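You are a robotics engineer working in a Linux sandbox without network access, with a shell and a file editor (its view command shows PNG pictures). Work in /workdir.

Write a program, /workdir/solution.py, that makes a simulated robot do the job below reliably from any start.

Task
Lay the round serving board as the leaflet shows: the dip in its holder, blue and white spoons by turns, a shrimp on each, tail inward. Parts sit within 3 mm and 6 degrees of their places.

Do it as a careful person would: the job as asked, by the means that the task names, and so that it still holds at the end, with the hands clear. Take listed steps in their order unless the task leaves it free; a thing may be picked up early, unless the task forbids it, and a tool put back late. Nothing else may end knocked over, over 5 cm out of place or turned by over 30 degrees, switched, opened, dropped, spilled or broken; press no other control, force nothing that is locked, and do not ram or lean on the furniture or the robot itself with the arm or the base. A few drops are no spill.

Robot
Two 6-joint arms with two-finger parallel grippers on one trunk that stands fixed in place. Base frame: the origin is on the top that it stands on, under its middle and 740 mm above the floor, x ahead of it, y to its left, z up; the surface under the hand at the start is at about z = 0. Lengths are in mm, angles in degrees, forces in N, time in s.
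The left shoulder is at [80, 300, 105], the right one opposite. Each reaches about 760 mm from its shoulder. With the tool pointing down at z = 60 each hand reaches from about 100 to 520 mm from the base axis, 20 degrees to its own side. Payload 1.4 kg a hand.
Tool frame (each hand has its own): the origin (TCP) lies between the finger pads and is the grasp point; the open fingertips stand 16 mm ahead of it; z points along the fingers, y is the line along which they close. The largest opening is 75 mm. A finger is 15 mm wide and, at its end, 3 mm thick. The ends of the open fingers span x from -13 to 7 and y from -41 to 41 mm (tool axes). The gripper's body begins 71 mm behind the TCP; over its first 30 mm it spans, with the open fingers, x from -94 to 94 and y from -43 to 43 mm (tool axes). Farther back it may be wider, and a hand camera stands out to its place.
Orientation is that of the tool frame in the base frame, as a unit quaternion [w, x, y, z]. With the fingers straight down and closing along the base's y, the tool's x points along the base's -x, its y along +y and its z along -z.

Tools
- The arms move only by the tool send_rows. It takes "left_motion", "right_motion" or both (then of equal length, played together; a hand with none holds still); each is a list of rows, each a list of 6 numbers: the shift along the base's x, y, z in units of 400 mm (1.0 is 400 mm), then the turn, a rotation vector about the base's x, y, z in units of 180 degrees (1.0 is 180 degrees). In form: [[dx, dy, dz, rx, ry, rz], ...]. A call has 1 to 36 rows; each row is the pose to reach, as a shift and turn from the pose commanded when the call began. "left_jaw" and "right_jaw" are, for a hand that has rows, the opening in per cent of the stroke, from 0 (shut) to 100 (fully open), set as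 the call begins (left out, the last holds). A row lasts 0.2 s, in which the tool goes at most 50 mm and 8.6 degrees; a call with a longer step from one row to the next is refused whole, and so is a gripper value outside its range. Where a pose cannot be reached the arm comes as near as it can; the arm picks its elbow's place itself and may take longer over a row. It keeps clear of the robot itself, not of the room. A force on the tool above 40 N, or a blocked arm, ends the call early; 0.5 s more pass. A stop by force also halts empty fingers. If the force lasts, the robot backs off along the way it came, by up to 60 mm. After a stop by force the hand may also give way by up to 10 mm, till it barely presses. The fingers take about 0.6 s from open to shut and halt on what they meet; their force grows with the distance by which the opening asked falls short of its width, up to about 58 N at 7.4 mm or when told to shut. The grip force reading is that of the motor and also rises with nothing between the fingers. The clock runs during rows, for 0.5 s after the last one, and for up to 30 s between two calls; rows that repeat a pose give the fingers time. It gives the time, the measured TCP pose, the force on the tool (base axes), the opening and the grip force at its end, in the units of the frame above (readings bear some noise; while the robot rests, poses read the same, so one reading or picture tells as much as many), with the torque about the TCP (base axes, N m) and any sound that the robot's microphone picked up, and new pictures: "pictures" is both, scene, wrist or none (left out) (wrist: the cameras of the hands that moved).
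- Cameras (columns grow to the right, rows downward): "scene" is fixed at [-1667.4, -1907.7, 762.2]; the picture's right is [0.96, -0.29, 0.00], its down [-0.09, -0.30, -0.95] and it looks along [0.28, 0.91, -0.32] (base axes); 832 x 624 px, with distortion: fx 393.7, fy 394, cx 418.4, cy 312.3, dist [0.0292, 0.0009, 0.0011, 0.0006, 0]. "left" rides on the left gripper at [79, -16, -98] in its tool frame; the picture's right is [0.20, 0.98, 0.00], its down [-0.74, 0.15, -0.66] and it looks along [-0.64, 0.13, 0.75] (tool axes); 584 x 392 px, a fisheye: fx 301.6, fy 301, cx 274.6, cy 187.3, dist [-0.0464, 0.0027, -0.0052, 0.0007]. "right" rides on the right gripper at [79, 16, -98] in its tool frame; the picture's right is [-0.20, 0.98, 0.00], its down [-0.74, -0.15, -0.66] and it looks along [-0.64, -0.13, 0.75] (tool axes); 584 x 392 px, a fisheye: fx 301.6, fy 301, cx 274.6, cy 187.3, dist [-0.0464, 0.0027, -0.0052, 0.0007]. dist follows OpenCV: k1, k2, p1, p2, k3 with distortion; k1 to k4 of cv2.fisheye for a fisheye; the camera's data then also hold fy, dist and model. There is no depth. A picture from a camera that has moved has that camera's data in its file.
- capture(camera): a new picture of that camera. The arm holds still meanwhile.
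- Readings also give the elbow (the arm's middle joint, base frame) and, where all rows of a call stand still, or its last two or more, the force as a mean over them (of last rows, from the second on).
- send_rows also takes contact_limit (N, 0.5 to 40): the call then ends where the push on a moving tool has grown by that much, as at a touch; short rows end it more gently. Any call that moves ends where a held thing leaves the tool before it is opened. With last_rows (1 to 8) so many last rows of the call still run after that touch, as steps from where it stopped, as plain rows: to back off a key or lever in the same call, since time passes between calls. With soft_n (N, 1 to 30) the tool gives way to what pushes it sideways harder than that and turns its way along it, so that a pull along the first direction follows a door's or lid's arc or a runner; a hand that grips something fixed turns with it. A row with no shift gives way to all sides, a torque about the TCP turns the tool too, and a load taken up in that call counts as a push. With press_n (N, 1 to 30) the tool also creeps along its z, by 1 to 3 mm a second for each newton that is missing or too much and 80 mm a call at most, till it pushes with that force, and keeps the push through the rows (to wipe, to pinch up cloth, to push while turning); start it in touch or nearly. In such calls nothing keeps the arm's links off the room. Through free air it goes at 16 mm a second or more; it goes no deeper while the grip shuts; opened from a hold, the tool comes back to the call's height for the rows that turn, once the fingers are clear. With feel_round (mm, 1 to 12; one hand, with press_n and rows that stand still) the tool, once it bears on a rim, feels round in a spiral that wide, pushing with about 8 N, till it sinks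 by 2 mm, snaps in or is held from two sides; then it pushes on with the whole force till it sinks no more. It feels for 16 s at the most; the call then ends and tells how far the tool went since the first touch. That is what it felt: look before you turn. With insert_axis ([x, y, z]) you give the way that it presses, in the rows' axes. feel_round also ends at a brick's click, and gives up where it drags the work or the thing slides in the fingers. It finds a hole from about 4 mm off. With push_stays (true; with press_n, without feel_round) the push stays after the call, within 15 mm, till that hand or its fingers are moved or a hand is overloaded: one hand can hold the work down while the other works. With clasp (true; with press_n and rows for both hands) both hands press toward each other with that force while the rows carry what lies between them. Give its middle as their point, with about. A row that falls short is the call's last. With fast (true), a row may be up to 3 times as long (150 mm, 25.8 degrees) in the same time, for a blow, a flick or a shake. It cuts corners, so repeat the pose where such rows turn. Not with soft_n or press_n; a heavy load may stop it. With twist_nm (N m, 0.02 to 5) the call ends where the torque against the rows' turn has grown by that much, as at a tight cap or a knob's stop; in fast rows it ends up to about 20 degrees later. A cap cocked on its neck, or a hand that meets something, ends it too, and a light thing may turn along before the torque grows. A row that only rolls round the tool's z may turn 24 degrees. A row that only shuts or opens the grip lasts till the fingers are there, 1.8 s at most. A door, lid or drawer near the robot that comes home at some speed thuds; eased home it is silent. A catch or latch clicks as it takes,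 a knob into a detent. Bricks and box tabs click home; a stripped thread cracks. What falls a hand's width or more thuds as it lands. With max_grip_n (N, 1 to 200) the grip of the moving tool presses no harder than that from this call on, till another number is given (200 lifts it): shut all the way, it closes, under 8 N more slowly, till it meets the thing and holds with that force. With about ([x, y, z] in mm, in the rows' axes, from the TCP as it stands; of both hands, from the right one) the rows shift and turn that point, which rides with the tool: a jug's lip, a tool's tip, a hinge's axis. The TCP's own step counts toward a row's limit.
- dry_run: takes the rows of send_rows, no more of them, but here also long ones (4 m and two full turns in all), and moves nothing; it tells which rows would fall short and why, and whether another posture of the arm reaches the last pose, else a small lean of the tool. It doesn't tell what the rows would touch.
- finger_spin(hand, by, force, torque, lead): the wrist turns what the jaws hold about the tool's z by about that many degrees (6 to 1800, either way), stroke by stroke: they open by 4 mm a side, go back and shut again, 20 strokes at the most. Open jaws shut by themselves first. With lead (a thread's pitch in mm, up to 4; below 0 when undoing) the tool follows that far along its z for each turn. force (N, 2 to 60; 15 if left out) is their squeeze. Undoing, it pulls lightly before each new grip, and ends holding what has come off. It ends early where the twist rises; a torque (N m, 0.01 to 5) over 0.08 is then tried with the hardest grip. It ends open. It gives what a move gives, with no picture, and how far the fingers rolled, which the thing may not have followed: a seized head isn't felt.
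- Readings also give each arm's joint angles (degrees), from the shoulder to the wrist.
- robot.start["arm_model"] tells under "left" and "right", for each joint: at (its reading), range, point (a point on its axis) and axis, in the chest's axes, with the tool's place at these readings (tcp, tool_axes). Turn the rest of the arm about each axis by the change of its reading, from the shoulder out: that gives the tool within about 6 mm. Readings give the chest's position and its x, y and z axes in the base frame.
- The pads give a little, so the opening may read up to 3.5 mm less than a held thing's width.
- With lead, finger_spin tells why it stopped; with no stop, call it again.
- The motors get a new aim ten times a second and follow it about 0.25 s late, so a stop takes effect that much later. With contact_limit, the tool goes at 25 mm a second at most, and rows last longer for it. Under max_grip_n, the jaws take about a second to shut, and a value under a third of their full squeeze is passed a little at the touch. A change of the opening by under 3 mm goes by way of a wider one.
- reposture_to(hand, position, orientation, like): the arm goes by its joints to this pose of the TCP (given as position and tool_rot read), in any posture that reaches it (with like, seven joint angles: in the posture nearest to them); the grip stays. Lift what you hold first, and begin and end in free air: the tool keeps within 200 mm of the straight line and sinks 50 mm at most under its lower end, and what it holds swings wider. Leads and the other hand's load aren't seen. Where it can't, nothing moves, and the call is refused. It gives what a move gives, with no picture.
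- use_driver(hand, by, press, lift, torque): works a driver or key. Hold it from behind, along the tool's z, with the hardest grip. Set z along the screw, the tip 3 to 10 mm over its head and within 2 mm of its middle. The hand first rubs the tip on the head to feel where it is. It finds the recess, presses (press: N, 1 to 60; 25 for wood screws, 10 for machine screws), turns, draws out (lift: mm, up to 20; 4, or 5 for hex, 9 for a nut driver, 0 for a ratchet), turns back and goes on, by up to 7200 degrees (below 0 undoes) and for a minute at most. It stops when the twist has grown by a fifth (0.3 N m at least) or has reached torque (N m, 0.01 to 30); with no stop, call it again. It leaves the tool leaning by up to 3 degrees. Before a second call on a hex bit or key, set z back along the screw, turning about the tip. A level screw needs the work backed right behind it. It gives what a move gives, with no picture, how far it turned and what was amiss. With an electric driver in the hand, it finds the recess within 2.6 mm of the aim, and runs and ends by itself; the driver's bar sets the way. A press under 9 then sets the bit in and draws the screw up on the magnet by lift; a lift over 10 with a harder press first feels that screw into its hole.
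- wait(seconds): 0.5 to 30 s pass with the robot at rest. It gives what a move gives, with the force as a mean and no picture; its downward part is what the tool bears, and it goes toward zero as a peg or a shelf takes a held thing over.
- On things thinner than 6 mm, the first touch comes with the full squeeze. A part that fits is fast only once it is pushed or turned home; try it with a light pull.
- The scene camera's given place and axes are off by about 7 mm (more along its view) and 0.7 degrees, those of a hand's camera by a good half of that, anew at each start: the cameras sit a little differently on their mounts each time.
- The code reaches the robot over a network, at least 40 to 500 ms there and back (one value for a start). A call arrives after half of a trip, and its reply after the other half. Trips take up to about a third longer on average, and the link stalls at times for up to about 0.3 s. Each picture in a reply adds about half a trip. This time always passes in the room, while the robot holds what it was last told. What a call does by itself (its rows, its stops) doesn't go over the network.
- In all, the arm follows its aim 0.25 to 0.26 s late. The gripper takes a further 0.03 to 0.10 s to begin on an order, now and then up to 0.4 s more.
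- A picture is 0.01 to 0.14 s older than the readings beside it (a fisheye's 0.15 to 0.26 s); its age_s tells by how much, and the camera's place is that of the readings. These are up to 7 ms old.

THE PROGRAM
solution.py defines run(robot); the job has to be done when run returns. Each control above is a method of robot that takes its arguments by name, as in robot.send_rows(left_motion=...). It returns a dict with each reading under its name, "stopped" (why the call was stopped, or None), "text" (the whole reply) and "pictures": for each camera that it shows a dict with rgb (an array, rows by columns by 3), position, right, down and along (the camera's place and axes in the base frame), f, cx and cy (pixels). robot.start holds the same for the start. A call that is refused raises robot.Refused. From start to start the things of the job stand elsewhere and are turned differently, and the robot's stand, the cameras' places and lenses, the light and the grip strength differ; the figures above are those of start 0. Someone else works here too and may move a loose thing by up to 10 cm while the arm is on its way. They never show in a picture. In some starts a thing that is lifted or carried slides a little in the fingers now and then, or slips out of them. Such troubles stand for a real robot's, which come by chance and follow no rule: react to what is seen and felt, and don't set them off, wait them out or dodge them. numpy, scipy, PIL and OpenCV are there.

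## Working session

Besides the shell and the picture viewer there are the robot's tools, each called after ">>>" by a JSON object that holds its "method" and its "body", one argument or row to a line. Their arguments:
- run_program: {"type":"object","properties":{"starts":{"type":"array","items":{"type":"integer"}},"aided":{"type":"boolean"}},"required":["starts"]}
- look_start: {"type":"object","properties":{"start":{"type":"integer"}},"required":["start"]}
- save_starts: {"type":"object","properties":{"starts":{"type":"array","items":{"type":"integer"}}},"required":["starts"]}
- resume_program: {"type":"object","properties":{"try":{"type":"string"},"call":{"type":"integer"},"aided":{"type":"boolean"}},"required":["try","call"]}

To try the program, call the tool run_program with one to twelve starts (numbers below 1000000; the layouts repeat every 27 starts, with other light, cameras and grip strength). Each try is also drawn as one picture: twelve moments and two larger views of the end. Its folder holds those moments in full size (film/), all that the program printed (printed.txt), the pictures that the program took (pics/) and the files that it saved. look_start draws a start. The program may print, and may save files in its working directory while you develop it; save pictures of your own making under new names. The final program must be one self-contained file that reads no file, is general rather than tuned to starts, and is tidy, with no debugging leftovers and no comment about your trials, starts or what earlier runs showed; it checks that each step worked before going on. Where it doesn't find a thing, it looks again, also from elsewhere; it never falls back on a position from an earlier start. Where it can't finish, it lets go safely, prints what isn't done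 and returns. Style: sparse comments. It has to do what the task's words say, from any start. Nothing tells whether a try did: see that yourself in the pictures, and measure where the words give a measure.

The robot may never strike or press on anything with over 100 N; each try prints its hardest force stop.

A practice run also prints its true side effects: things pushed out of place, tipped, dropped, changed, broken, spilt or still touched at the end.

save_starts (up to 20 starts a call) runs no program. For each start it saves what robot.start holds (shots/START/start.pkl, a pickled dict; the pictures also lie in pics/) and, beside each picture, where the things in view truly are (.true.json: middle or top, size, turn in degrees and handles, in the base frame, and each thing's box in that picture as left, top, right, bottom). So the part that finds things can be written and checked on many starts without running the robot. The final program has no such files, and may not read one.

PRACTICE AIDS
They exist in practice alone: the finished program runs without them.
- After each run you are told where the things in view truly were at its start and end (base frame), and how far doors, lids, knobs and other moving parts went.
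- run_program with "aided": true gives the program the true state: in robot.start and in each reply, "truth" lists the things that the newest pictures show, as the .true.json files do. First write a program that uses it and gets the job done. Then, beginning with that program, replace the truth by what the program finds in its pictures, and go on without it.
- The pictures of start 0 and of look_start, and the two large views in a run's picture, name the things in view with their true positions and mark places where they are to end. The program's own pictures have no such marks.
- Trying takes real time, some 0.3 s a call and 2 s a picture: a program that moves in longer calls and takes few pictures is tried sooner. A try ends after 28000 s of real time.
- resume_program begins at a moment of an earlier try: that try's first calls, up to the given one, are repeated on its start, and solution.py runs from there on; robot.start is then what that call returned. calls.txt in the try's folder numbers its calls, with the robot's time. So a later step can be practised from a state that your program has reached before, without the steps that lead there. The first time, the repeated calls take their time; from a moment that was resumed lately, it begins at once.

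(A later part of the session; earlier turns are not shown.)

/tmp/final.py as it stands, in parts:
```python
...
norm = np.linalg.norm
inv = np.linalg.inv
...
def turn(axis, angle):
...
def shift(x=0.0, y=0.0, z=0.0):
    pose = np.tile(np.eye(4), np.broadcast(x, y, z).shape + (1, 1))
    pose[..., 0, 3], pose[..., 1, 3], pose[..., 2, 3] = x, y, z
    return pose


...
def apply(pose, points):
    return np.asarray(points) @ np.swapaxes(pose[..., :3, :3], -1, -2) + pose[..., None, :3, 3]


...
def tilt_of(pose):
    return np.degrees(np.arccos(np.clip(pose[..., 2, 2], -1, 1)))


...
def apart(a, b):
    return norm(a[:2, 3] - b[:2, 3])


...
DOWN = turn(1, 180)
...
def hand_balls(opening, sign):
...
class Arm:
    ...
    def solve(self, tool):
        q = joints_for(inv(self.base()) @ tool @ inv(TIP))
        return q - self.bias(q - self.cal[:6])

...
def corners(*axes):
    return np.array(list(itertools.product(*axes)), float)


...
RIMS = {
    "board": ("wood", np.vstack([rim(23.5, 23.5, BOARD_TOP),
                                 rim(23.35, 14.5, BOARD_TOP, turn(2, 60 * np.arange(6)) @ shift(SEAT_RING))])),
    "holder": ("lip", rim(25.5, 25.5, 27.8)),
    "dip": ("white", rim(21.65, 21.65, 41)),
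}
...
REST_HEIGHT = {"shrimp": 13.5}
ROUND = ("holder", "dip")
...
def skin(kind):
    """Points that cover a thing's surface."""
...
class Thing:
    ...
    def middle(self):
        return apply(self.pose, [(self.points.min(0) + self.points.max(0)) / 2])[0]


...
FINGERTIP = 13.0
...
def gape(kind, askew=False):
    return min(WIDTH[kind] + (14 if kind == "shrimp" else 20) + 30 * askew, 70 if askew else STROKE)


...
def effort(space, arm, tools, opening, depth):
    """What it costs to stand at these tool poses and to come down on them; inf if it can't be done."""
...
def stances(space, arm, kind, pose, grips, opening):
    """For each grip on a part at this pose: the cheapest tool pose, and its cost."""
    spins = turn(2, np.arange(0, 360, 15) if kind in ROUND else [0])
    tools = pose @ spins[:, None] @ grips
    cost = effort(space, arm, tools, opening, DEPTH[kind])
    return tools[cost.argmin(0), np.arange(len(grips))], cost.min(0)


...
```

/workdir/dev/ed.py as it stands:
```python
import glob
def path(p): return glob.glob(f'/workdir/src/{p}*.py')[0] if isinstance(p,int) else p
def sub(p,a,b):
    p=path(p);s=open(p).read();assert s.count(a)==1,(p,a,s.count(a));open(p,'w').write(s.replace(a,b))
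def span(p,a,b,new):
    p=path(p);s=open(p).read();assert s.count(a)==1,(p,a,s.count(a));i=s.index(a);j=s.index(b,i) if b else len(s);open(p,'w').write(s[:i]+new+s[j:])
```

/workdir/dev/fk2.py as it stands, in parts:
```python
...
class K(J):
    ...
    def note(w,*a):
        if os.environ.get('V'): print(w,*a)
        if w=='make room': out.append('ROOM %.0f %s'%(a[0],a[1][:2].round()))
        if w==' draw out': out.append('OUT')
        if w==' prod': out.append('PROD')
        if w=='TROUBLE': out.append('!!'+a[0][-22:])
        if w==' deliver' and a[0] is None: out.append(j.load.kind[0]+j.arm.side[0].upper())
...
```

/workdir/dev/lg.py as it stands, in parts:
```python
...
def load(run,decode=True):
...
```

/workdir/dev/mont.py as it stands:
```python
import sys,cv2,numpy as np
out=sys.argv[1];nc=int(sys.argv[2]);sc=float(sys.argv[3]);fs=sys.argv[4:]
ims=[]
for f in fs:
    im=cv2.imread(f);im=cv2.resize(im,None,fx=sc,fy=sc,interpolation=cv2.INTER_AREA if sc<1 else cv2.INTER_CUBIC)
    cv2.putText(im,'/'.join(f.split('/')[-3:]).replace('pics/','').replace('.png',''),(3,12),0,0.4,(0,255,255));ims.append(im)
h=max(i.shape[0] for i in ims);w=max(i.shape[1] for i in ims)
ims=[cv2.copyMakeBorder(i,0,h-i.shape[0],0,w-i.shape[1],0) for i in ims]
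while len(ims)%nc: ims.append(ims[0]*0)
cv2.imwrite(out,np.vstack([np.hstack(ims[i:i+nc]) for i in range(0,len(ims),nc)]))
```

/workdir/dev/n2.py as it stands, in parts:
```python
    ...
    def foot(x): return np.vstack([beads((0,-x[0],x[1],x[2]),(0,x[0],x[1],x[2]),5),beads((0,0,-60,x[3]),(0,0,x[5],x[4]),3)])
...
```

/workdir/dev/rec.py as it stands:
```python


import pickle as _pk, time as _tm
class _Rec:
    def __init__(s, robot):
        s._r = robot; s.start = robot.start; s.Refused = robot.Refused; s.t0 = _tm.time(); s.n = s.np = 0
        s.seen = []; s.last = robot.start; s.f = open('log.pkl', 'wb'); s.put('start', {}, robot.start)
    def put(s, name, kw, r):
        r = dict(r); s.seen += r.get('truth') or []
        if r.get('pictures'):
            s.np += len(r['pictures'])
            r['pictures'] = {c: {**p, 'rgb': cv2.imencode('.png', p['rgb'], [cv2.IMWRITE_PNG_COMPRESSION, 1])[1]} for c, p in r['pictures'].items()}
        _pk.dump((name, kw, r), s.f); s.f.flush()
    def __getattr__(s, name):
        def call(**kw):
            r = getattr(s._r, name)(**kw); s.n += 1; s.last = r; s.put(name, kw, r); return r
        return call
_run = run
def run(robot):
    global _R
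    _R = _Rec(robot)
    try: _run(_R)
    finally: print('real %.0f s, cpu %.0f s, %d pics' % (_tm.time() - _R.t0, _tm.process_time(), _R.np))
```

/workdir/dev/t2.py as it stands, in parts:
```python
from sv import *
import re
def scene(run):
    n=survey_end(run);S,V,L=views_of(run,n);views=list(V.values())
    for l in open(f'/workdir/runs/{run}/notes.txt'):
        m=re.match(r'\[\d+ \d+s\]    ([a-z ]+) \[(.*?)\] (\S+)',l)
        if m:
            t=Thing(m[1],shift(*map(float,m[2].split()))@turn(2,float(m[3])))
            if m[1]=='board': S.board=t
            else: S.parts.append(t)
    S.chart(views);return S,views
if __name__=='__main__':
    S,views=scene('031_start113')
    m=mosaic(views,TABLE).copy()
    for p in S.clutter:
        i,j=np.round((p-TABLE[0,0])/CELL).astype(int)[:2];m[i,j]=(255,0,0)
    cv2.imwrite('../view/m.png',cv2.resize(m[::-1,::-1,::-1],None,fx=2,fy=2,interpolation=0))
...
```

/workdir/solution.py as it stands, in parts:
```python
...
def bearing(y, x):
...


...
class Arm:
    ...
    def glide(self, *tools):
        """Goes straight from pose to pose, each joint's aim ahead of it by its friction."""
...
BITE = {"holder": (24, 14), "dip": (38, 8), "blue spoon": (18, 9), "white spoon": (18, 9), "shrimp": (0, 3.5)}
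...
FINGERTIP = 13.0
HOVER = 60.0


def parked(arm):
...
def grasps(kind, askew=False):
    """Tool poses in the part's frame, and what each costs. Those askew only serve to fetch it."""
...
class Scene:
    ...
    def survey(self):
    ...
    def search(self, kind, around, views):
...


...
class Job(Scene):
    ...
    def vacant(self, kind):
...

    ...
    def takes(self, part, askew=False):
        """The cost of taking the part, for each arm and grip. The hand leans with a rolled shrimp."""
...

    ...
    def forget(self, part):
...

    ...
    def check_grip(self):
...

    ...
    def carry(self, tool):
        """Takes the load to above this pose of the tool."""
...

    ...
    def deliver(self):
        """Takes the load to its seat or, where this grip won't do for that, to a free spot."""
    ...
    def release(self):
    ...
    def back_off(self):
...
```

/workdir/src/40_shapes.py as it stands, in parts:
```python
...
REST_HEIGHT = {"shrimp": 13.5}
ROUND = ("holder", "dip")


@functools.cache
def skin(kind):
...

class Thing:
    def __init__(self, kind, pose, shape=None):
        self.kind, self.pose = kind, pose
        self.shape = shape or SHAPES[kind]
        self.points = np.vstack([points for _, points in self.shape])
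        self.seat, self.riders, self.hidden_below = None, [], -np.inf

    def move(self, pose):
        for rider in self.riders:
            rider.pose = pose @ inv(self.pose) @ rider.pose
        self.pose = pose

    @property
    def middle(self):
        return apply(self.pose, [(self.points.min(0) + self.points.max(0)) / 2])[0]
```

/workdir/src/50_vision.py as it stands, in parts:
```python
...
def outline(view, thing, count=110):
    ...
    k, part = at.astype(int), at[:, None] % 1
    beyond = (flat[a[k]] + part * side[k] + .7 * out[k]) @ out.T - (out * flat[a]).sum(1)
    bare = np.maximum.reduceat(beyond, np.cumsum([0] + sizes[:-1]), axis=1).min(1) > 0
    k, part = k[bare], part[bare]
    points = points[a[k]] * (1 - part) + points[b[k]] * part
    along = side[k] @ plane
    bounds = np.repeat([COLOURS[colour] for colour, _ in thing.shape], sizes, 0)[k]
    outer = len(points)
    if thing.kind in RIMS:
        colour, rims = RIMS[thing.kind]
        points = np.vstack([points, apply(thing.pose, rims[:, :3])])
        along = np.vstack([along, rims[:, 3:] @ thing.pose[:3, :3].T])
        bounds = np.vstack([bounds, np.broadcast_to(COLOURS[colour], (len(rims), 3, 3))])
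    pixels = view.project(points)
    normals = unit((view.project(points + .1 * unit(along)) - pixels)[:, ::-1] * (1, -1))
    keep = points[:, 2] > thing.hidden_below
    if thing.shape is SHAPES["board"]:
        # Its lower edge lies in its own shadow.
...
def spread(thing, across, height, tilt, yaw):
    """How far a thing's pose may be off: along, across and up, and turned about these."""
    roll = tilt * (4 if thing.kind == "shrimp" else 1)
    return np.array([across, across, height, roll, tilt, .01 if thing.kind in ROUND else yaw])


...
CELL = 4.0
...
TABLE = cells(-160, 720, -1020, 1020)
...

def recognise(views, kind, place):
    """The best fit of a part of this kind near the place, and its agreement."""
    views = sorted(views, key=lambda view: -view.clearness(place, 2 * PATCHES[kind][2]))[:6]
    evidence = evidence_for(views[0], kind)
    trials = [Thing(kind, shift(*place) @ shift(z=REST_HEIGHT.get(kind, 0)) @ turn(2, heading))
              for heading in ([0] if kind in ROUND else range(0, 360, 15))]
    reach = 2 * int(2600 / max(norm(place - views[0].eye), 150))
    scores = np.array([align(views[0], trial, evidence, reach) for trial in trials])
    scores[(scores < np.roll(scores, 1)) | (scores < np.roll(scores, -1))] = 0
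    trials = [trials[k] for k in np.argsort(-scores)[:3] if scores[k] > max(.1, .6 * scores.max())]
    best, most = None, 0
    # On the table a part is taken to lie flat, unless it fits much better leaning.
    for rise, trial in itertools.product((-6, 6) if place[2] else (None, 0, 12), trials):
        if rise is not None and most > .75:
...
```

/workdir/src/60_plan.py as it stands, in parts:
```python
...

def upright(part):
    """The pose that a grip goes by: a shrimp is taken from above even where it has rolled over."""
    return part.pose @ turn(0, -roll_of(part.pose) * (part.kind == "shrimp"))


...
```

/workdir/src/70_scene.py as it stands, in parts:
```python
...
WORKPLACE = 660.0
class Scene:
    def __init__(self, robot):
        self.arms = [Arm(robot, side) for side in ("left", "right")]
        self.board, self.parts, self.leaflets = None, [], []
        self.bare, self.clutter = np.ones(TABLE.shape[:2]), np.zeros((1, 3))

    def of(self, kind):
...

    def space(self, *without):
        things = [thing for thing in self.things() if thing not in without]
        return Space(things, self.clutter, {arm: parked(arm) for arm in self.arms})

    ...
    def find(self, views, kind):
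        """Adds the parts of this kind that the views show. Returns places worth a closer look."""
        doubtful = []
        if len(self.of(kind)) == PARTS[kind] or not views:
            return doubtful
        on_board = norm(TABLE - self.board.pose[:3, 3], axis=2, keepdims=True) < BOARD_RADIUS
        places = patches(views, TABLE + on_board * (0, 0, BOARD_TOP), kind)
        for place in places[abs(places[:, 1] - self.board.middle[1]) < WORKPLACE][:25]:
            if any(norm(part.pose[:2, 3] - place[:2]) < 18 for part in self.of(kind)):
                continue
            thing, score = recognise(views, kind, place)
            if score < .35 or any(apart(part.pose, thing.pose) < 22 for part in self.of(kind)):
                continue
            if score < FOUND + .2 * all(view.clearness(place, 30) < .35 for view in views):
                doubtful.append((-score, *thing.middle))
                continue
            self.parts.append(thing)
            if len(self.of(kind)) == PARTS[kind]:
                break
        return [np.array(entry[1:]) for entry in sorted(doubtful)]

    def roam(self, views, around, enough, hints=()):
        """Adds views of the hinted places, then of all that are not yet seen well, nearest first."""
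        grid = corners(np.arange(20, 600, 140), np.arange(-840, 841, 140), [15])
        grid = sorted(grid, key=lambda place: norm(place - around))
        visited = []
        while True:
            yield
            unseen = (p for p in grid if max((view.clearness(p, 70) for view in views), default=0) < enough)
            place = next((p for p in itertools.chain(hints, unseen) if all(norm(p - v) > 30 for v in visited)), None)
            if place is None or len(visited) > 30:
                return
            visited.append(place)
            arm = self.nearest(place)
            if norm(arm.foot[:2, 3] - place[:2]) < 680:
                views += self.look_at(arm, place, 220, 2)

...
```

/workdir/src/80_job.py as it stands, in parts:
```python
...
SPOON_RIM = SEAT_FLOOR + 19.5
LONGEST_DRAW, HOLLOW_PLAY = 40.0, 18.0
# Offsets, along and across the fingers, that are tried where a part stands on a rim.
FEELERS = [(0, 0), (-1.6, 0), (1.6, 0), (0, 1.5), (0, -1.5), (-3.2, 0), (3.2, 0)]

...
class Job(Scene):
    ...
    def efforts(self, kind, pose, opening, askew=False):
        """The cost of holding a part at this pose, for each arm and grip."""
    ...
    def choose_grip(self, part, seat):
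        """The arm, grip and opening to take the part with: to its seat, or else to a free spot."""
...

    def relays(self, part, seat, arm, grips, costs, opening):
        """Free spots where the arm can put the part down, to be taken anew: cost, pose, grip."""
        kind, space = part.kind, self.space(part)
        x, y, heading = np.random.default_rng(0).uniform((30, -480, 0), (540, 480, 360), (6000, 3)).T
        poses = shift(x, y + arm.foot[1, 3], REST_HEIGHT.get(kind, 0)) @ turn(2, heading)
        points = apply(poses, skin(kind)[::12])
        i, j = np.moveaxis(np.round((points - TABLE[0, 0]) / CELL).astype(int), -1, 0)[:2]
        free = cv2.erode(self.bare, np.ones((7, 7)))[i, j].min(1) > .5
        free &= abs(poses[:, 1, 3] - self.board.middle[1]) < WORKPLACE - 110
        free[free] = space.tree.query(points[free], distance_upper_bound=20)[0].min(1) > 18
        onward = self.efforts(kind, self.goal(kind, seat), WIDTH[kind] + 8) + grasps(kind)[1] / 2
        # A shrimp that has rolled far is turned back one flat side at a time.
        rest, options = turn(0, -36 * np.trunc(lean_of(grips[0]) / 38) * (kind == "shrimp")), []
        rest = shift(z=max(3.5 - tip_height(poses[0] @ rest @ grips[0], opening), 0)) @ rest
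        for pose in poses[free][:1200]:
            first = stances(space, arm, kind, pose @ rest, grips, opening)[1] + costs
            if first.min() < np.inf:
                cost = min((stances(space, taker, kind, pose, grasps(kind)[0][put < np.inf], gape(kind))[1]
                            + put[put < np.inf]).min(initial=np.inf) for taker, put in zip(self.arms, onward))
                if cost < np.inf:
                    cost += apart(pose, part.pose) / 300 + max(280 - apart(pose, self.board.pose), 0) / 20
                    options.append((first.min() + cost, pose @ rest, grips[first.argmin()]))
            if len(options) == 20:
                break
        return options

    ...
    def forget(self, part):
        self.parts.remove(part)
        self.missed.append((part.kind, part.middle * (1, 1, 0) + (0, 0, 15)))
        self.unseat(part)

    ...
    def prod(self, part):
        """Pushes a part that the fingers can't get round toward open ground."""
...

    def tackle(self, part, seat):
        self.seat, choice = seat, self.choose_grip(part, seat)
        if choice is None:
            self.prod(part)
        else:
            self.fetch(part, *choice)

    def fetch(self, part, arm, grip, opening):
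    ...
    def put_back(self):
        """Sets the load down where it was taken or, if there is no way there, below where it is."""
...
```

```bash
cd /workdir/runs; for d in 02[7-9]_start* 03[0-3]_start*; do s=${d#*start}; echo "$((s%27)) $(grep -h ' survey ' $d/notes.txt | sed 's/.*views //; s/array//g; s/[()]//g; s/  */ /g; s/\.[0-9]*,/,/g')"; done | sort -n | awk '{k=$1; $1=""; if(k!=p){printf "\n%s:",k; n=0}; if(n<2) printf "%s ;",$0; n++; p=k}' | cut -c1-200; cd ..; ls shots | tr '\n' ' '
```

```text
 [[508, 16.], 1, [436, 920.], 0.38] ; [[512, 16.], 1, [440, 924.], 0.38] ;
1: [[496, -60.], 1, [436, 920.], 0.41] ;
2: [[ 504, -368.], 1, [440, 616.], 1.08] ; [[ 504, -372.], 1, [440, 616.], 1.07] ;
3: [[512, 232.], 1.12] ; [[512, 236.], 1.11] ;
4: [[ 456, -388.], 1, [436, 620.], 0.92] ; [[ 460, -376.], 1, [452, 612.], 0.88] ;
5: [[496, 260.], 1.12] ; [[496, 264.], 1.09] ;
6: [[ 528, -288.], 1, [452, 720.], 0.92] ; [[ 532, -296.], 1, [452, 720.], 0.95] ;
7: [[ 508, -420.], 1, [428, 624.], 0.86] ; [[ 508, -420.], 1, [428, 632.], 0.86] ;
8: [[ 504, -284.], 1, [440, 616.], 1.02] ;
9: [[500, -68.], 1, [432, 928.], 0.35] ; [[500, -68.], 1, [432, 928.], 0.36] ;
10: [[496, 32.], 1, [ 436, 1012.], 0.3] ; [[496, 32.], 1, [ 436, 1016.], 0.28] ;
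11: [[ 516, -372.], 1, [444, 616.], 1.02] ; [[ 516, -372.], 1, [444, 624.], 1.03] ;
12: [[496, -4.], 1, [ 424, 1016.], 0.28] ;
13: [[464, 152.], 1.1] ;
14: [[ 512, -284.], 1, [440, 716.], 0.93] ; [[ 512, -284.], 1, [444, 712.], 1.0] ;
15: [[ 516, -304.], 1, [436, 620.], 0.9] ; [[ 516, -304.], 1, [436, 620.], 1.03] ;
16: [[516, 192.], 1.1] ;
17: [[488, -72.], 1, [452, 976.], 0.27] ; [[492, -60.], 1.09] ;
18: [[496, 260.], 1.08] ; [[496, 264.], 1.07] ;
19: [[ 524, -352.], 1, [448, 624.], 1.05] ; [[ 528, -352.], 1, [444, 616.], 1.05] ;
20: [[504, 284.], 1.06] ;
21: [[508, 244.], 1.1] ; [[508, 244.], 1.1] ;
22: [[ 496, -404.], 1, [436, 620.], 1.03] ; [[ 496, -408.], 1, [436, 620.], 1.06] ;
23: [[500, 272.], 1.11] ;
24: [[504, 240.], 1.11] ; [[504, 240.], 1.12] ;
25: [[504, 188.], 1.1] ; [[504, 196.], 1.1] ;
26: [[496, 128.], 1.11] ;
0 1 10 11 12 13 14 15 16 17 18 19 2 20 21 22 23 24 25 26 3 4 5 6 7 8 9 
```

```bash
cd /workdir; python - <<'E'
import json,glob
for s in range(27):
    T={}
    for f in glob.glob(f'shots/{s}/**/*.true.json',recursive=True):
        d=json.load(open(f)); d=d if isinstance(d,list) else d.get('things',d)
        for t in d:
            if ('leaflet' in t['name'] or 'serving board' in t['name']) and abs(t['centre'][0]-400)<500 and abs(t['centre'][1])<1500: T[t['name']]=[round(x) for x in t['centre'][:2]]+[round(x) for x in t['size']]*('board' not in t['name'])
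    print(s,T)
E
```

```text
0 {'round serving board': [237, -57]}
1 {'round serving board': [262, -100]}
2 {'round serving board': [317, -366]}
3 {'round serving board': [288, 236], 'leaflet': [599, 230, 420, 193, 265]}
4 {'round serving board': [264, -376]}
5 {'round serving board': [306, 225]}
6 {'round serving board': [327, -269]}
7 {'round serving board': [275, -377]}
8 {'round serving board': [335, -357]}
9 {'round serving board': [279, -77]}
10 {'round serving board': [292, 20]}
11 {'round serving board': [264, -362]}
12 {'round serving board': [260, 34], 'leaflet': [602, -6, 420, 193, 265]}
13 {'round serving board': [270, 128], 'leaflet': [557, 137, 420, 193, 265]}
14 {'round serving board': [319, -254]}
15 {'round serving board': [296, -367]}
16 {'round serving board': [313, 189]}
17 {'round serving board': [321, -66]}
18 {'round serving board': [266, 271]}
19 {'round serving board': [278, -343]}
20 {'round serving board': [300, 221]}
21 {'round serving board': [347, 242]}
22 {'round serving board': [315, -410]}
23 {'round serving board': [318, 210], 'leaflet': [600, 271, 420, 193, 265]}
24 {'round serving board': [303, 252]}
25 {'round serving board': [275, 249], 'leaflet': [607, 196, 420, 193, 265]}
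26 {'round serving board': [327, 239]}
```

```bash
cd /workdir; P=runs/034_start1010/pics; awk '$2>1284 && !a {print; a=1} $2>1591 && !b {print; b=1}' runs/034_start1010/calls.txt; python - <<'E'
import json,glob
o=[]
for f in sorted(glob.glob('/workdir/runs/034_start1010/pics/*_left.json')):
    n=int(f.split('/')[-1][:3]);d=json.load(open(f))
    if n>280: o.append(f"{n}:{[round(x) for x in d['position']]}".replace(' ',''))
print(' '.join(o))
E
python - <<'E'
import cv2,glob,numpy as np
fs=sorted(glob.glob('/workdir/runs/034_start1010/film/*.png'))[6:]
ims=[cv2.resize(cv2.imread(f)[140:300,560:760],None,fx=2.2,fy=2.2,interpolation=2) for f in fs]
cv2.imwrite('/workdir/view/m.png',np.vstack([np.hstack(ims[:3]),np.hstack(ims[3:])]))
E
```

```text
438 1286.1 s send_rows
521 1591.4 s send_rows
289:[276,88,215] 291:[277,154,230] 300:[37,-5,247] 304:[52,144,296] 306:[315,300,233] 309:[294,302,287] 327:[135,416,228] 329:[128,447,244] 338:[441,482,262] 340:[448,538,307] 349:[270,664,273] 351:[358,685,258] 353:[527,530,314] 355:[404,638,307] 357:[24,681,237] 359:[42,678,228] 417:[489,28,276] 419:[480,92,258] 421:[296,42,228] 424:[310,28,245] 426:[430,304,238] 428:[453,335,206] 442:[35,-4,278] 444:[70,122,265] 454:[394,365,213] 456:[341,408,205] 464:[179,395,216] 466:[174,443,260] 479:[25,564,240] 481:[5,525,228] 483:[386,676,294] 485:[518,556,318] 487:[443,684,280] 491:[303,740,287] 493:[103,736,230] 496:[182,827,248] 543:[38,22,260] 546:[70,135,292] 548:[505,78,252] 550:[476,-42,252] 559:[235,302,212] 561:[303,282,240] 563:[286,451,271] 566:[227,378,284] 568:[63,561,227] 570:[12,539,231] 572:[197,722,265] 575:[311,673,305] 578:[457,546,301] 580:[377,685,244] 582:[-8,805,226] 584:[21,799,251] 622:[114,35,226] 624:[138,55,233] 626:[-56,145,232] 630:[27,51,238] 638:[395,124,230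] 640:[406,202,207] 642:[187,323,232] 644:[143,245,224] 646:[164,401,232] 649:[117,412,244] 652:[397,401,255] 654:[472,372,238] 657:[310,732,296] 660:[255,687,286] 662:[-11,707,235] 664:[43,721,238] 699:[277,-12,226] 701:[277,16,236] 709:[44,46,236] 712:[52,163,256] 721:[151,135,236] 723:[171,192,221] 725:[451,130,237] 727:[379,121,213] 729:[319,291,285] 732:[299,300,231] 734:[114,402,257] 736:[163,384,213] 738:[20,547,233] 740:[27,504,240] 743:[435,550,332] 745:[526,495,326] 747:[296,670,286] 750:[210,690,266] 753:[395,678,273] 755:[448,718,265]
```

View /workdir/view/m.png

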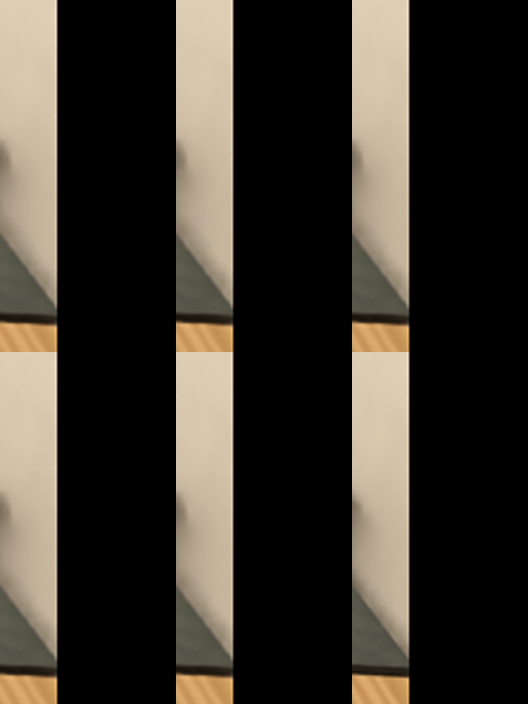

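```bash
cd /workdir; P=runs/034_start1010/pics; python dev/mont.py view/m.png 3 .7 $P/{340,353,355,483,485,487,578,580,745}_left.png
```

```text
(no output)
```

View /workdir/view/m.png

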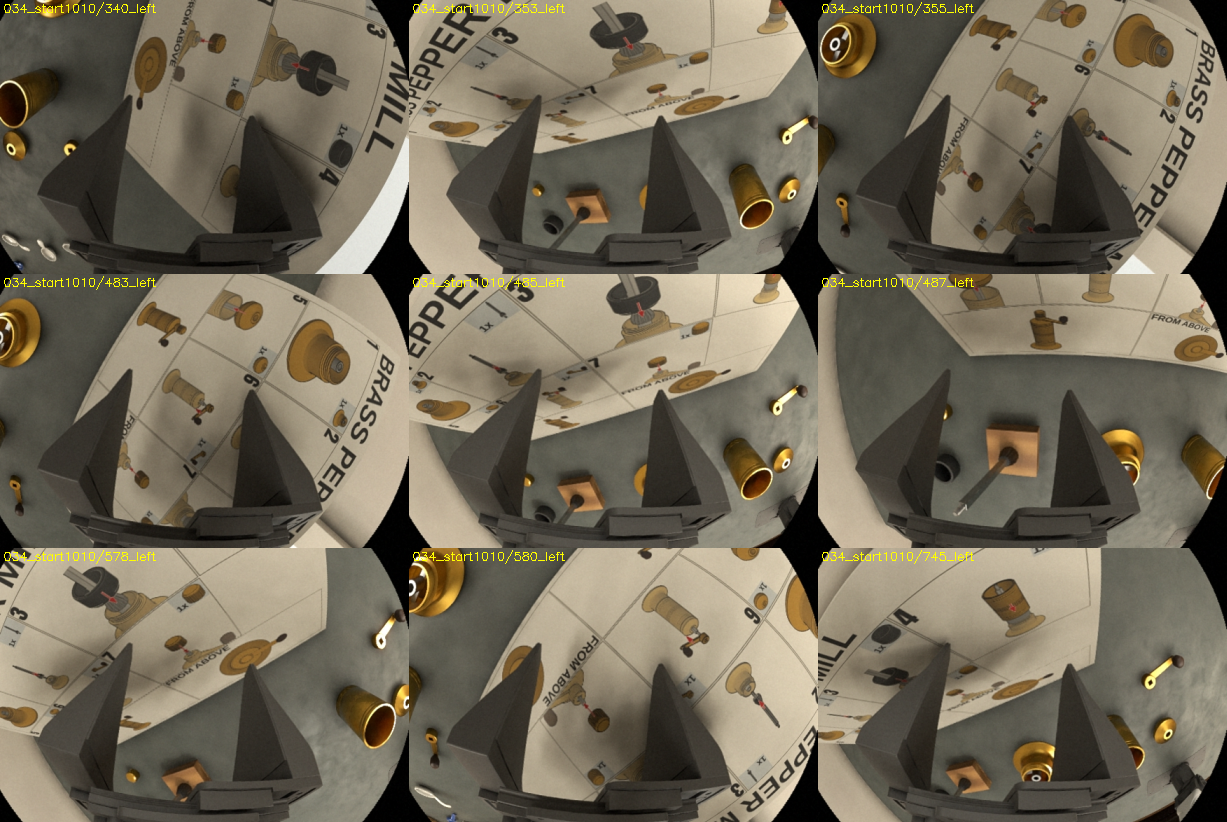

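```bash
cd /workdir; cp -r src old/src_034; cd dev; cat > a.py <<'E'
from ed import *
sub(40,'''ROUND = ("holder", "dip")
''','''ROUND = ("holder", "dip")
# The tilts at which a part can come to lie after a fall.
FALLS = {"holder": (90, 180), "dip": (90, 180), "blue spoon": (172,), "white spoon": (172,)}
''')
sub(40,'''class Thing:
''','''def resting(kind, tilt=0):
    """The pose of a part that touches the table, tipped by this angle."""
    pose = turn(1, -tilt)
    return shift(z=-apply(pose, skin(kind))[:, 2].min() if tilt else REST_HEIGHT.get(kind, 0)) @ pose


class Thing:
''')
sub(40,'''(self.points.min(0) + self.points.max(0)) / 2])[0]
''','''(self.points.min(0) + self.points.max(0)) / 2])[0]

    @property
    def fall(self):
        return min((0, *FALLS.get(self.kind, ())), key=lambda tilt: abs(tilt_of(self.pose) - tilt))
''')
sub(50,'    if thing.kind in RIMS:\n','    if thing.kind in RIMS and ahead @ thing.pose[:3, 2] < 0:\n')
sub(50,'.01 if thing.kind in ROUND else yaw','.01 if thing.kind in ROUND and thing.fall != 90 else yaw')
sub(50,'def recognise(views, kind, place):','def recognise(views, kind, place, fall=0):')
sub(50,'''shift(*place) @ shift(z=REST_HEIGHT.get(kind, 0)) @ turn(2, heading))
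              for heading in ([0] if kind in ROUND else range(0, 360, 15))]''','''shift(*place) @ turn(2, heading) @ resting(kind, fall))
              for heading in ([0] if kind in ROUND and fall != 90 else range(0, 360, 15))]''')
sub(70,'self.board, self.parts, self.leaflets = None, [], []','self.board, self.parts, self.leaflets, self.lost = None, [], [], set()')
sub(70,'''        for place in places[abs(places[:, 1] - self.board.middle[1]) < WORKPLACE][:25]:''','''        for place in self.own(places)[:25]:''')
sub(70,'''            thing, score = recognise(views, kind, place)
''','''            thing, score = recognise(views, kind, place)
            for fall in FALLS.get(kind, ()) if kind in self.lost and score < .9 else ():
                fallen, fit = recognise(views, kind, place, fall)
                note('  fallen?', kind, place, score, fall, fit, fallen)
                if fit - .06 > score:
                    thing, score = fallen, fit - .06
''')
sub(70,'''        grid = sorted(grid, key=''','''        grid = sorted(self.own(grid), key=''')
sub(70,'''    def space(self, *without):
''','''    def own(self, places):
        return places if self.board is None else places[abs(places[:, 1] - self.board.middle[1]) < WORKPLACE]

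    def space(self, *without):
''')
sub(60,'''def upright(part):
''','''def grasps_on_fallen(fall):
    """Tool poses on a fallen part, and which of them lean far enough to tip it up."""
    flip, pitch = corners((0, 180), range(-46, 39, 4)).T
    poses = shift(z=13) @ turn(1, fall + pitch) @ turn(2, flip) @ DOWN @ shift(z=4.5 - FINGERTIP)
    return poses, pitch < -32


def upright(part):
''')
sub(80,'''LONGEST_DRAW, HOLLOW_PLAY = 40.0, 18.0
''','''LONGEST_DRAW, HOLLOW_PLAY = 40.0, 18.0
TIPPING = 86.0
''')
span(80,'''    def relays(self, part, seat, arm, grips, costs, opening):''','''        onward = self.efforts(''','''    def free_spots(self, part, arm):
        """Poses for the part on the bare table, and how unhandy each is."""
        x, y, heading = np.random.default_rng(0).uniform((30, -480, 0), (540, 480, 360), (6000, 3)).T
        poses = shift(x, y + arm.foot[1, 3]) @ turn(2, heading) @ resting(part.kind)
        points = apply(poses, skin(part.kind)[::12])
        if part.fall:
            points = np.hstack([points, apply(poses @ resting(part.kind, part.fall), skin(part.kind)[::12])])
        i, j = np.moveaxis(np.round((points - TABLE[0, 0]) / CELL).astype(int), -1, 0)[:2]
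        free = cv2.erode(self.bare, np.ones((7, 7)))[i, j].min(1) > .5
        free &= abs(poses[:, 1, 3] - self.board.middle[1]) < WORKPLACE - 110
        free[free] = self.space(part).tree.query(points[free], distance_upper_bound=20)[0].min(1) > 18
        poses = poses[free][:1200]
        way, aloof = (norm((poses - thing.pose)[:, :2, 3], axis=1) for thing in (part, self.board))
        return poses, way / 300 + np.maximum(280 - aloof, 0) / 20

    def relays(self, part, seat, arm, grips, costs, opening):
        """Free spots where the arm can put the part down, to be taken anew: cost, pose, grip."""
        kind, space = part.kind, self.space(part)
''')
sub(80,'        for pose in poses[free][:1200]:\n','        for pose, unhandy in zip(*self.free_spots(part, arm)):\n')
sub(80,'''                    cost += apart(pose, part.pose) / 300 + max(280 - apart(pose, self.board.pose), 0) / 20
                    options.append((first.min() + cost, pose''','''                    options.append((first.min() + cost + unhandy, pose''')
sub(80,'''        self.parts.remove(part)
''','''        self.parts.remove(part)
        self.lost.add(part.kind)
''')
sub(80,'''    def tackle(self, part, seat):
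        self.seat, choice = seat, self.choose_grip(part, seat)
        if choice is None:
            self.prod(part)
        else:
            self.fetch(part, *choice)
''','''    def tip_up(self, part):
        """Sets a fallen part down a quarter turn nearer to upright; a spoon drops the rest of the way.

        Where no hand can lean enough for that, the part is moved to where one can.
        """
        kind, fall, opening, space = part.kind, part.fall, gape(part.kind), self.space(part)
        grips, leaning = grasps_on_fallen(fall)
        costs = [stances(space, arm, kind, part.pose, grips, opening)[1] for arm in self.arms] - 10.0 * leaning
        if costs.min() == np.inf:
            return self.prod(part)
        a, g = np.unravel_index(costs.argmin(), costs.shape)
        note(' tip up', kind, fall, costs.min(), part)
        self.fetch(part, self.arms[a], grips[g], opening)
        spots, unhandy = self.free_spots(part, self.arm)
        unhandy += np.min([effort(space, self.arm, spots @ resting(kind, fall) @ grip, opening, 6)
                           for grip in grips[leaning]], 0)
        for tilt in (fall, fall - TIPPING):
            tools = shift(z=1) @ spots @ resting(kind, tilt) @ inv(self.held)
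            costs = effort(space, self.arm, tools, opening, 6) + unhandy
            note(' tip to', tilt, costs.min(), np.isfinite(costs).sum(), spots[costs.argmin(), :2, 3], self.arm.solve(tools[costs.argmin()]))
            if costs.min(initial=np.inf) < np.inf:
                self.source = tools[costs.argmin()]
        self.put_back()

    def tackle(self, part, seat):
        self.seat = seat
        if part.fall:
            self.tip_up(part)
        elif choice := self.choose_grip(part, seat):
            self.fetch(part, *choice)
        else:
            self.prod(part)
''')
E
python a.py; cat > u1.py <<'E'
from t2 import *
import time
S,views=scene('029_start11')
for kind in ('blue spoon','holder','dip'):
  for fall in FALLS[kind]:
    grips,lean=grasps_on_fallen(fall)
    for tilt in (fall,fall-86):
        hb=hand_balls(gape(kind),1);T=resting(kind,tilt)@grips
        print(kind,fall,tilt,' '.join('%.0f'%min(x,9) if x>-9 else '-' for x in (apply(T,hb[:,:3])[...,2]-hb[:,3]).min(1)))
rng=np.random.default_rng(1);kind='blue spoon';p=S.of(kind)[0];space=S.space(p);grips,lean=grasps_on_fallen(172);n=np.zeros(3)
for _ in range(150):
    pose=shift(*rng.uniform((80,-600),(500,200)))@turn(2,rng.uniform(0,360))@resting(kind,172)
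    if space.tree.query(apply(pose,skin(kind)))[0].min()<3 or apart(pose,S.board.pose)<140: continue
    c=np.array([stances(space,a,kind,pose,grips,64)[1] for a in S.arms])
    n[0 if np.isfinite(c[:,lean]).any() else 1 if np.isfinite(c).any() else 2]+=1
print(n)
E
python u1.py
```

```text
blue spoon 172 172 5 5 5 5 6 6 6 6 6 7 7 7 7 7 6 6 6 6 5 5 5 3 - -5 3 5 5 5 6 6 6 6 7 7 7 7 7 6 6 6 6 6 5 5
blue spoon 172 86 9 9 4 -4 - - - - - - - - - - - - - - - - - - 9 9 9 9 5 -5 - - - - - - - - - - - - - - - -
holder 90 90 9 9 9 9 9 9 9 9 9 9 9 9 9 9 9 9 9 9 9 9 9 9 4 9 9 9 9 9 9 9 9 9 9 9 9 9 9 9 9 9 9 9 9 9
holder 90 4 0 -7 - - - - - - - - - - - - - - - - - - - - 7 7 6 -4 - - - - - - - - - - - - - - - - - -
holder 180 180 8 8 8 8 9 9 9 9 9 9 9 9 9 9 9 9 9 9 8 8 8 6 - -2 6 8 8 8 9 9 9 9 9 9 9 9 9 9 9 9 9 9 8 8
holder 180 94 9 9 1 -7 - - - - - - - - - - - - - - - - - - 9 9 9 9 2 -8 - - - - - - - - - - - - - - - -
dip 90 90 9 9 9 9 9 9 9 9 9 9 9 9 9 9 9 9 9 9 9 9 9 9 -1 7 9 9 9 9 9 9 9 9 9 9 9 9 9 9 9 9 9 9 9 9
dip 90 4 0 -8 - - - - - - - - - - - - - - - - - - - - 7 7 6 -5 - - - - - - - - - - - - - - - - - -
dip 180 180 9 9 9 9 9 9 9 9 9 9 9 9 9 9 9 9 9 9 9 9 9 9 3 9 9 9 9 9 9 9 9 9 9 9 9 9 9 9 9 9 9 9 9 9
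dip 180 94 9 5 -3 - - - - - - - - - - - - - - - - - - - 9 9 9 8 -2 - - - - - - - - - - - - - - - - -
[23. 18. 14.]
```

```bash
cd /workdir/dev; cat > a.py <<'E'
from ed import *
span(60,'def grasps_on_fallen(fall):','def upright(part):','''def grasps_on_fallen(kind, fall):
    """Tool poses on a fallen part, and which of them lean far enough to tip it up."""
    flip, pitch = corners((0, 180), range(-46, 39, 4)).T
    poses = shift(z=.8 * BITE[kind][0]) @ turn(1, fall + pitch) @ turn(2, flip) @ DOWN @ shift(z=4.5 - FINGERTIP)
    hand = hand_balls(gape(kind), 1)
    heights = apply(resting(kind, fall - TIPPING) @ poses, hand[:, :3])[..., 2] - hand[:, 3]
    return poses, heights.min(1) > 2


''')
sub(80,'TIPPING = 86.0\n','')
sub(60,'HOVER = 60.0\n','HOVER = 60.0\nTIPPING = 86.0\n')
sub(80,'grasps_on_fallen(fall)','grasps_on_fallen(kind, fall)')
E
python a.py; sed -i 's/grasps_on_fallen(fall)/grasps_on_fallen(kind,fall)/; s/grasps_on_fallen(172)/grasps_on_fallen(kind,172)/' u1.py; python u1.py
cat > p4.py <<'E'


class Job(Job):
    PLAN = [('blue spoon', 122), ('white spoon', 122), ('holder', 90), ('holder', 135), ('dip', 90), ('white spoon', 122), ('blue spoon', 122)]

    def upset(s, kind, tilt, rng):
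        opts = []
        for part in s.of(kind):
            if part.fall: continue
            G = grasps(kind)[0]; c = s.takes(part); pitch = bearing(-G[:, 0, 2], -G[:, 2, 2])
            c = c + pitch / 2; a, g = np.unravel_index(c.argmin(), c.shape)
            opts.append((c.min(), part, s.arms[a], G[g]))
        c, part, arm, grip = min(opts, key=lambda o: o[0])
        s.seat = s.vacant(kind)[0]
        s.fetch(part, arm, grip, gape(kind))
        spots, un = s.free_spots(part, arm); space = s.space(part)
        spots = spots[space.tree.query(spots[:, :3, 3])[0] > 105]; spots = spots[spots[:, 0, 3] > 150]
        for z in range(1, 110, 6):
            tools = shift(z=z) @ spots @ resting(kind, tilt) @ inv(s.held); e = effort(space, arm, tools, 75, 6)
            if (e < 4).sum() > 3: break
        tool = tools[rng.choice(np.flatnonzero(e < 4))]
        s.carry(tool); arm.glide(tool); part.pose = arm.tool() @ s.held; s.forget(part); s.release()
        note('PROBE upset', kind, tilt, z, part.pose[:3, 3])

    def work(s):
        s.survey(); rng = np.random.default_rng(int(s.board.middle[0]))
        for kind, tilt in s.PLAN:
            try:
                s.upset(kind, tilt, rng)
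            except (*s.mishaps, IndexError) as t:
                note('PROBE', repr(t)); s.back_off()
                if s.load is not None: s.put_back()
            for _ in range(5):
                try:
                    if s.load is not None: s.check_grip(); s.deliver()
                    while s.missed: s.search(*s.missed.pop(), [])
                    fallen = [p for p in s.of(kind) if p.fall]
                    note('PROBE now', kind, len(s.of(kind)), [p.fall for p in fallen], *s.of(kind)[-1:])
                    if not fallen: break
                    s.tackle(fallen[0], s.vacant(kind)[0])
                except s.mishaps as t: note('TROUBLE', repr(t)); s.back_off()
E
cd /workdir; cat src/[1-8]0*.py dev/p4.py dev/notes.py dev/rec.py > solution.py && python -m py_compile solution.py
```

```text
blue spoon 172 172 4 4 4 4 4 4 5 5 5 5 5 6 6 5 5 5 4 4 4 4 3 1 - -7 1 3 4 4 4 4 5 5 5 6 6 5 5 5 5 5 4 4 4 4
blue spoon 172 86 9 9 4 -4 - - - - - - - - - - - - - - - - - - 9 9 9 9 5 -5 - - - - - - - - - - - - - - - -
holder 90 90 9 9 9 9 9 9 9 9 9 9 9 9 9 9 9 9 9 9 9 9 9 9 4 9 9 9 9 9 9 9 9 9 9 9 9 9 9 9 9 9 9 9 9 9
holder 90 4 7 -1 -9 - - - - - - - - - - - - - - - - - - - 9 9 9 2 -8 - - - - - - - - - - - - - - - - -
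holder 180 180 2 2 2 2 2 3 3 3 3 3 4 4 4 4 3 3 3 2 2 2 2 -1 - -8 -1 2 2 2 2 3 3 3 4 4 4 4 3 3 3 3 3 2 2 2
holder 180 94 9 8 0 -7 - - - - - - - - - - - - - - - - - - 9 9 9 9 1 -9 - - - - - - - - - - - - - - - -
dip 90 90 9 9 9 9 9 9 9 9 9 9 9 9 9 9 9 9 9 9 9 9 9 9 -1 7 9 9 9 9 9 9 9 9 9 9 9 9 9 9 9 9 9 9 9 9
dip 90 4 9 9 2 -6 - - - - - - - - - - - - - - - - - - 9 9 9 9 3 -7 - - - - - - - - - - - - - - - -
dip 180 180 4 4 4 5 5 5 5 5 6 6 6 6 6 6 6 5 5 5 5 4 4 2 - -6 2 4 4 5 5 5 5 6 6 6 6 6 6 6 5 5 5 5 5 4
dip 180 94 9 4 -4 - - - - - - - - - - - - - - - - - - - 9 9 9 7 -3 - - - - - - - - - - - - - - - - -
[22. 18. 15.]
```

>>> {"method": "run_program", "body": {
  "starts": [9,12],
  "aided": true
}}

```text
start 9: the program ran to its end; ended at 473 s after 195 calls; force stops 0; side effects: none; picture: runs/035_start9/film.png
truly, at the start (base frame, mm): round serving board middle [279.0, -77.0, 12.0], turned -88.0 degrees; blue tasting spoon middle [65.0, 110.0, 17.0], turned -100.0 degrees; baked kataifi shrimp middle [308.0, -258.0, 14.0], turned 158.0 degrees; white tasting spoon middle [205.0, 319.0, 17.0], turned 112.0 degrees; baked kataifi shrimp middle [198.0, -394.0, 18.0], turned -71.0 degrees; blue tasting spoon middle [234.0, 164.0, 17.0], turned 78.0 degrees; baked kataifi shrimp middle [267.0, -377.0, 18.0], turned -103.0 degrees; white tasting spoon middle [295.0, 373.0, 17.0], turned 95.0 degrees; baked kataifi shrimp middle [253.0, -472.0, 18.0], turned -94.0 degrees; blue tasting spoon middle [364.0, 194.0, 17.0], turned -91.0 degrees; baked kataifi shrimp middle [323.0, -384.0, 18.0], turned -95.0 degrees; white tasting spoon middle [473.0, 335.0, 17.0], turned 69.0 degrees; baked kataifi shrimp middle [424.0, -363.0, 14.0],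 turned -83.0 degrees; copper dip holder middle [481.0, 190.0, 14.0], turned -127.0 degrees; pepper dip cup middle [444.0, -274.0, 21.0], turned -94.0 degrees; aluminium oven tray middle [259.0, -425.0, 6.0], turned -97.0 degrees
truly, at the end (base frame, mm): round serving board middle [279.0, -77.0, 12.0], turned -88.0 degrees; blue tasting spoon middle [65.0, 110.0, 17.0], turned -100.0 degrees; baked kataifi shrimp middle [308.0, -258.0, 14.0], turned 158.0 degrees; white tasting spoon middle [205.0, 319.0, 17.0], turned 112.0 degrees; baked kataifi shrimp middle [198.0, -394.0, 18.0], turned -71.0 degrees; blue tasting spoon middle [234.0, 164.0, 17.0], turned 78.0 degrees; baked kataifi shrimp middle [267.0, -377.0, 18.0], turned -103.0 degrees; white tasting spoon middle [295.0, 373.0, 17.0], turned 95.0 degrees; baked kataifi shrimp middle [253.0, -472.0, 18.0], turned -94.0 degrees; blue tasting spoon middle [361.0, 194.0, 17.0], turned -91.0 degrees; baked kataifi shrimp middle [323.0, -384.0, 18.0], turned -95.0 degrees; white tasting spoon middle [467.0, 335.0, 17.0], turned 67.0 degrees; copper dip holder middle [475.0, 194.0, 14.0], turned -124.0 degrees; pepper dip cup middle [442.0, -274.0, 21.0], turned -94.0 degrees; domed brass lid middle [240.0, 650.0, 12.0], turned -90.0 degrees; spacer sleeve middle [125.0, -830.0, 31.0], turned -90.0 degrees
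Not done: 1 x holder not in place.
Not done: 1 x dip not in place.
Not done: 3 x blue spoon not in place.
Not done: 3 x white spoon not in place.
Not done: 6 x shrimp not in place.
real 409 s, cpu 46 s, 93 pics

start 12: the program ran to its end; ended at 438 s after 199 calls; force stops 0; side effects: none; picture: runs/035_start12/film.png
truly, at the start (base frame, mm): round serving board middle [260.0, 34.0, 12.0], turned 20.0 degrees; blue tasting spoon middle [210.0, 286.0, 17.0], turned 93.0 degrees; white tasting spoon middle [190.0, 479.0, 17.0], turned -2.0 degrees; baked kataifi shrimp middle [228.0, -342.0, 18.0], turned -94.0 degrees; blue tasting spoon middle [300.0, 295.0, 17.0], turned 76.0 degrees; baked kataifi shrimp middle [247.0, -223.0, 18.0], turned -2.0 degrees; white tasting spoon middle [309.0, 485.0, 17.0], turned 93.0 degrees; baked kataifi shrimp middle [292.0, -338.0, 18.0], turned 50.0 degrees; blue tasting spoon middle [377.0, 335.0, 17.0], turned 90.0 degrees; baked kataifi shrimp middle [343.0, -246.0, 18.0], turned -88.0 degrees; white tasting spoon middle [450.0, 486.0, 17.0], turned -2.0 degrees; baked kataifi shrimp middle [418.0, -193.0, 14.0], turned -102.0 degrees; copper dip holder middle [489.0, 340.0, 14.0], turned -83.0 degrees; pepper dip cup middle [554.0, -282.0, 21.0], turned 56.0 degrees; aluminium oven tray middle [285.0, -295.0, 6.0], turned -90.0 degrees; leaflet middle [602.0, -6.0, 133.0], turned -89.0 degrees
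truly, at the end (base frame, mm): round serving board middle [260.0, 34.0, 12.0], turned 20.0 degrees; blue tasting spoon middle [210.0, 286.0, 17.0], turned 93.0 degrees; baked kataifi shrimp middle [143.0, -218.0, 14.0], turned 113.0 degrees; baked kataifi shrimp middle [228.0, -342.0, 18.0], turned -94.0 degrees; blue tasting spoon middle [300.0, 295.0, 17.0], turned 76.0 degrees; white tasting spoon middle [309.0, 485.0, 17.0], turned 93.0 degrees; baked kataifi shrimp middle [292.0, -338.0, 18.0], turned 50.0 degrees; blue tasting spoon middle [378.0, 334.0, 17.0], turned 88.0 degrees; baked kataifi shrimp middle [343.0, -246.0, 18.0], turned -88.0 degrees; white tasting spoon middle [448.0, 485.0, 17.0], turned -1.0 degrees; baked kataifi shrimp middle [418.0, -193.0, 14.0], turned -102.0 degrees; copper dip holder middle [485.0, 338.0, 14.0], turned -83.0 degrees; pepper dip cup middle [551.0, -282.0, 21.0], turned 55.0 degrees; spacer sleeve middle [125.0, -730.0, 31.0], turned -90.0 degrees; spacer sleeve middle [85.0, -785.0, 31.0], turned -90.0 degrees; domed brass lid middle [240.0, 750.0, 12.0], turned -90.0 degrees
Not done: 1 x holder not in place.
Not done: 1 x dip not in place.
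Not done: 3 x blue spoon not in place.
Not done: 3 x white spoon not in place.
Not done: 6 x shrimp not in place.
real 390 s, cpu 53 s, 94 pics
```

```bash
cd /workdir; grep -h "PROBE\|fetch\|TROUB" runs/035_start9/notes.txt | cut -c1-150 | head -12
```

```text
[45 112s]  fetch left [ -0.   0. -40.] [  1.4  12.9  27.3  50.7 -43.5  89.9]
[58 166s] PROBE ValueError('a cannot be empty unless no samples are taken')
[68 187s] PROBE now blue spoon 3 [] est-true [-6.  -3.4 -0. ] yaw 0.8 tilt 0.0/0 z [0.0, 34.0]
[68 187s]  fetch left [ -0.   0. -40.] [ -7.7  25.   10.9  43.2  35.7 -76.7]
[80 209s] PROBE ValueError('a cannot be empty unless no samples are taken')
[90 232s] PROBE now white spoon 3 [] est-true [ 4.9  6.6 -0. ] yaw 0.2 tilt 0.0/0 z [0.0, 34.0]
[90 232s]  fetch left [ -0.   0. -40.] [ -7.1  18.7  22.3  14.5 -26.7  28.1]
[100 252s] PROBE ValueError('a cannot be empty unless no samples are taken')
[110 277s] PROBE now holder 1 [] est-true [-2.   7.3  0.3] yaw 0.0 tilt 0.0/0 z [0.0, 28.0]
[110 277s]  fetch left [ -0.   0. -40.] [ -7.   17.9  23.4  14.2 -26.7  28.2]
[120 297s] PROBE ValueError('a cannot be empty unless no samples are taken')
[130 321s] PROBE now holder 1 [] est-true [-2.2  7.   0.3] yaw 0.0 tilt 0.0/0 z [0.0, 28.0]
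```

```bash
cd /workdir; sed -i 's|c = c + pitch / 2|c = c - pitch / 2|' dev/p4.py; sed -i 's|z=.8 \* BITE|z=.75 * BITE|' src/60_plan.py; cat > dev/u2.py <<'E'
from t2 import *
S,views=scene('035_start9')
for kind,tilt in (('blue spoon',122),('holder',90),('holder',135),('dip',90)):
    part=S.of(kind)[0];G_=grasps(kind)[0];c=S.takes(part)-bearing(-G_[:,0,2],-G_[:,2,2])/2;a,g=np.unravel_index(c.argmin(),c.shape);arm=S.arms[a]
    spots,un=S.free_spots(part,arm);space=S.space(part);spots=spots[space.tree.query(spots[:,:3,3])[0]>105];spots=spots[spots[:,0,3]>150]
    print(kind,c.min(),len(spots),[(effort(space,arm,shift(z=z)@spots@resting(kind,tilt)@G_[g],75,6)<4).sum() for z in range(1,110,12)])
E
cd dev; python u2.py; cd ..;cat src/[1-8]0*.py dev/p4.py dev/notes.py dev/rec.py > solution.py
```

```text
blue spoon -17.387541347637317 9 [np.int64(0), np.int64(0), np.int64(0), np.int64(0), np.int64(0), np.int64(0), np.int64(0), np.int64(0), np.int64(0), np.int64(0)]
holder -17.881585066990382 9 [np.int64(3), np.int64(3), np.int64(3), np.int64(3), np.int64(3), np.int64(3), np.int64(3), np.int64(3), np.int64(3), np.int64(3)]
holder -17.881585066990382 9 [np.int64(0), np.int64(0), np.int64(0), np.int64(0), np.int64(0), np.int64(0), np.int64(0), np.int64(0), np.int64(0), np.int64(0)]
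dip -18.55852118076757 80 [np.int64(17), np.int64(18), np.int64(28), np.int64(28), np.int64(30), np.int64(29), np.int64(28), np.int64(27), np.int64(26), np.int64(25)]
```

```bash
cd /workdir; sed -i 's|\[0\] > 105\]|[0] > 85]; spots = np.vstack([spots[:60] @ turn(2, a) for a in range(0, 360, 30)])|; s/122/116/g; s/135/128/; s/e < 4/e < 6/g' dev/p4.py; sed -i 's|\[0\]>105\]|[0] > 85]; spots = np.vstack([spots[:60] @ turn(2, a) for a in range(0, 360, 30)])|; s/122/116/g; s/135/128/; s/<4).sum()/<6).sum().item()/' dev/u2.py; cd dev; python u2.py; cd ..;cat src/[1-8]0*.py dev/p4.py dev/notes.py dev/rec.py > solution.py
```

```text
blue spoon -17.387541347637317 156 [0, 0, 0, 0, 0, 4, 7, 6, 7, 6]
holder -17.881585066990382 168 [47, 70, 70, 70, 67, 63, 62, 60, 57, 54]
holder -17.881585066990382 168 [0, 0, 0, 0, 0, 0, 0, 27, 28, 39]
dip -18.55852118076757 312 [82, 93, 125, 120, 120, 122, 122, 120, 117, 115]
```

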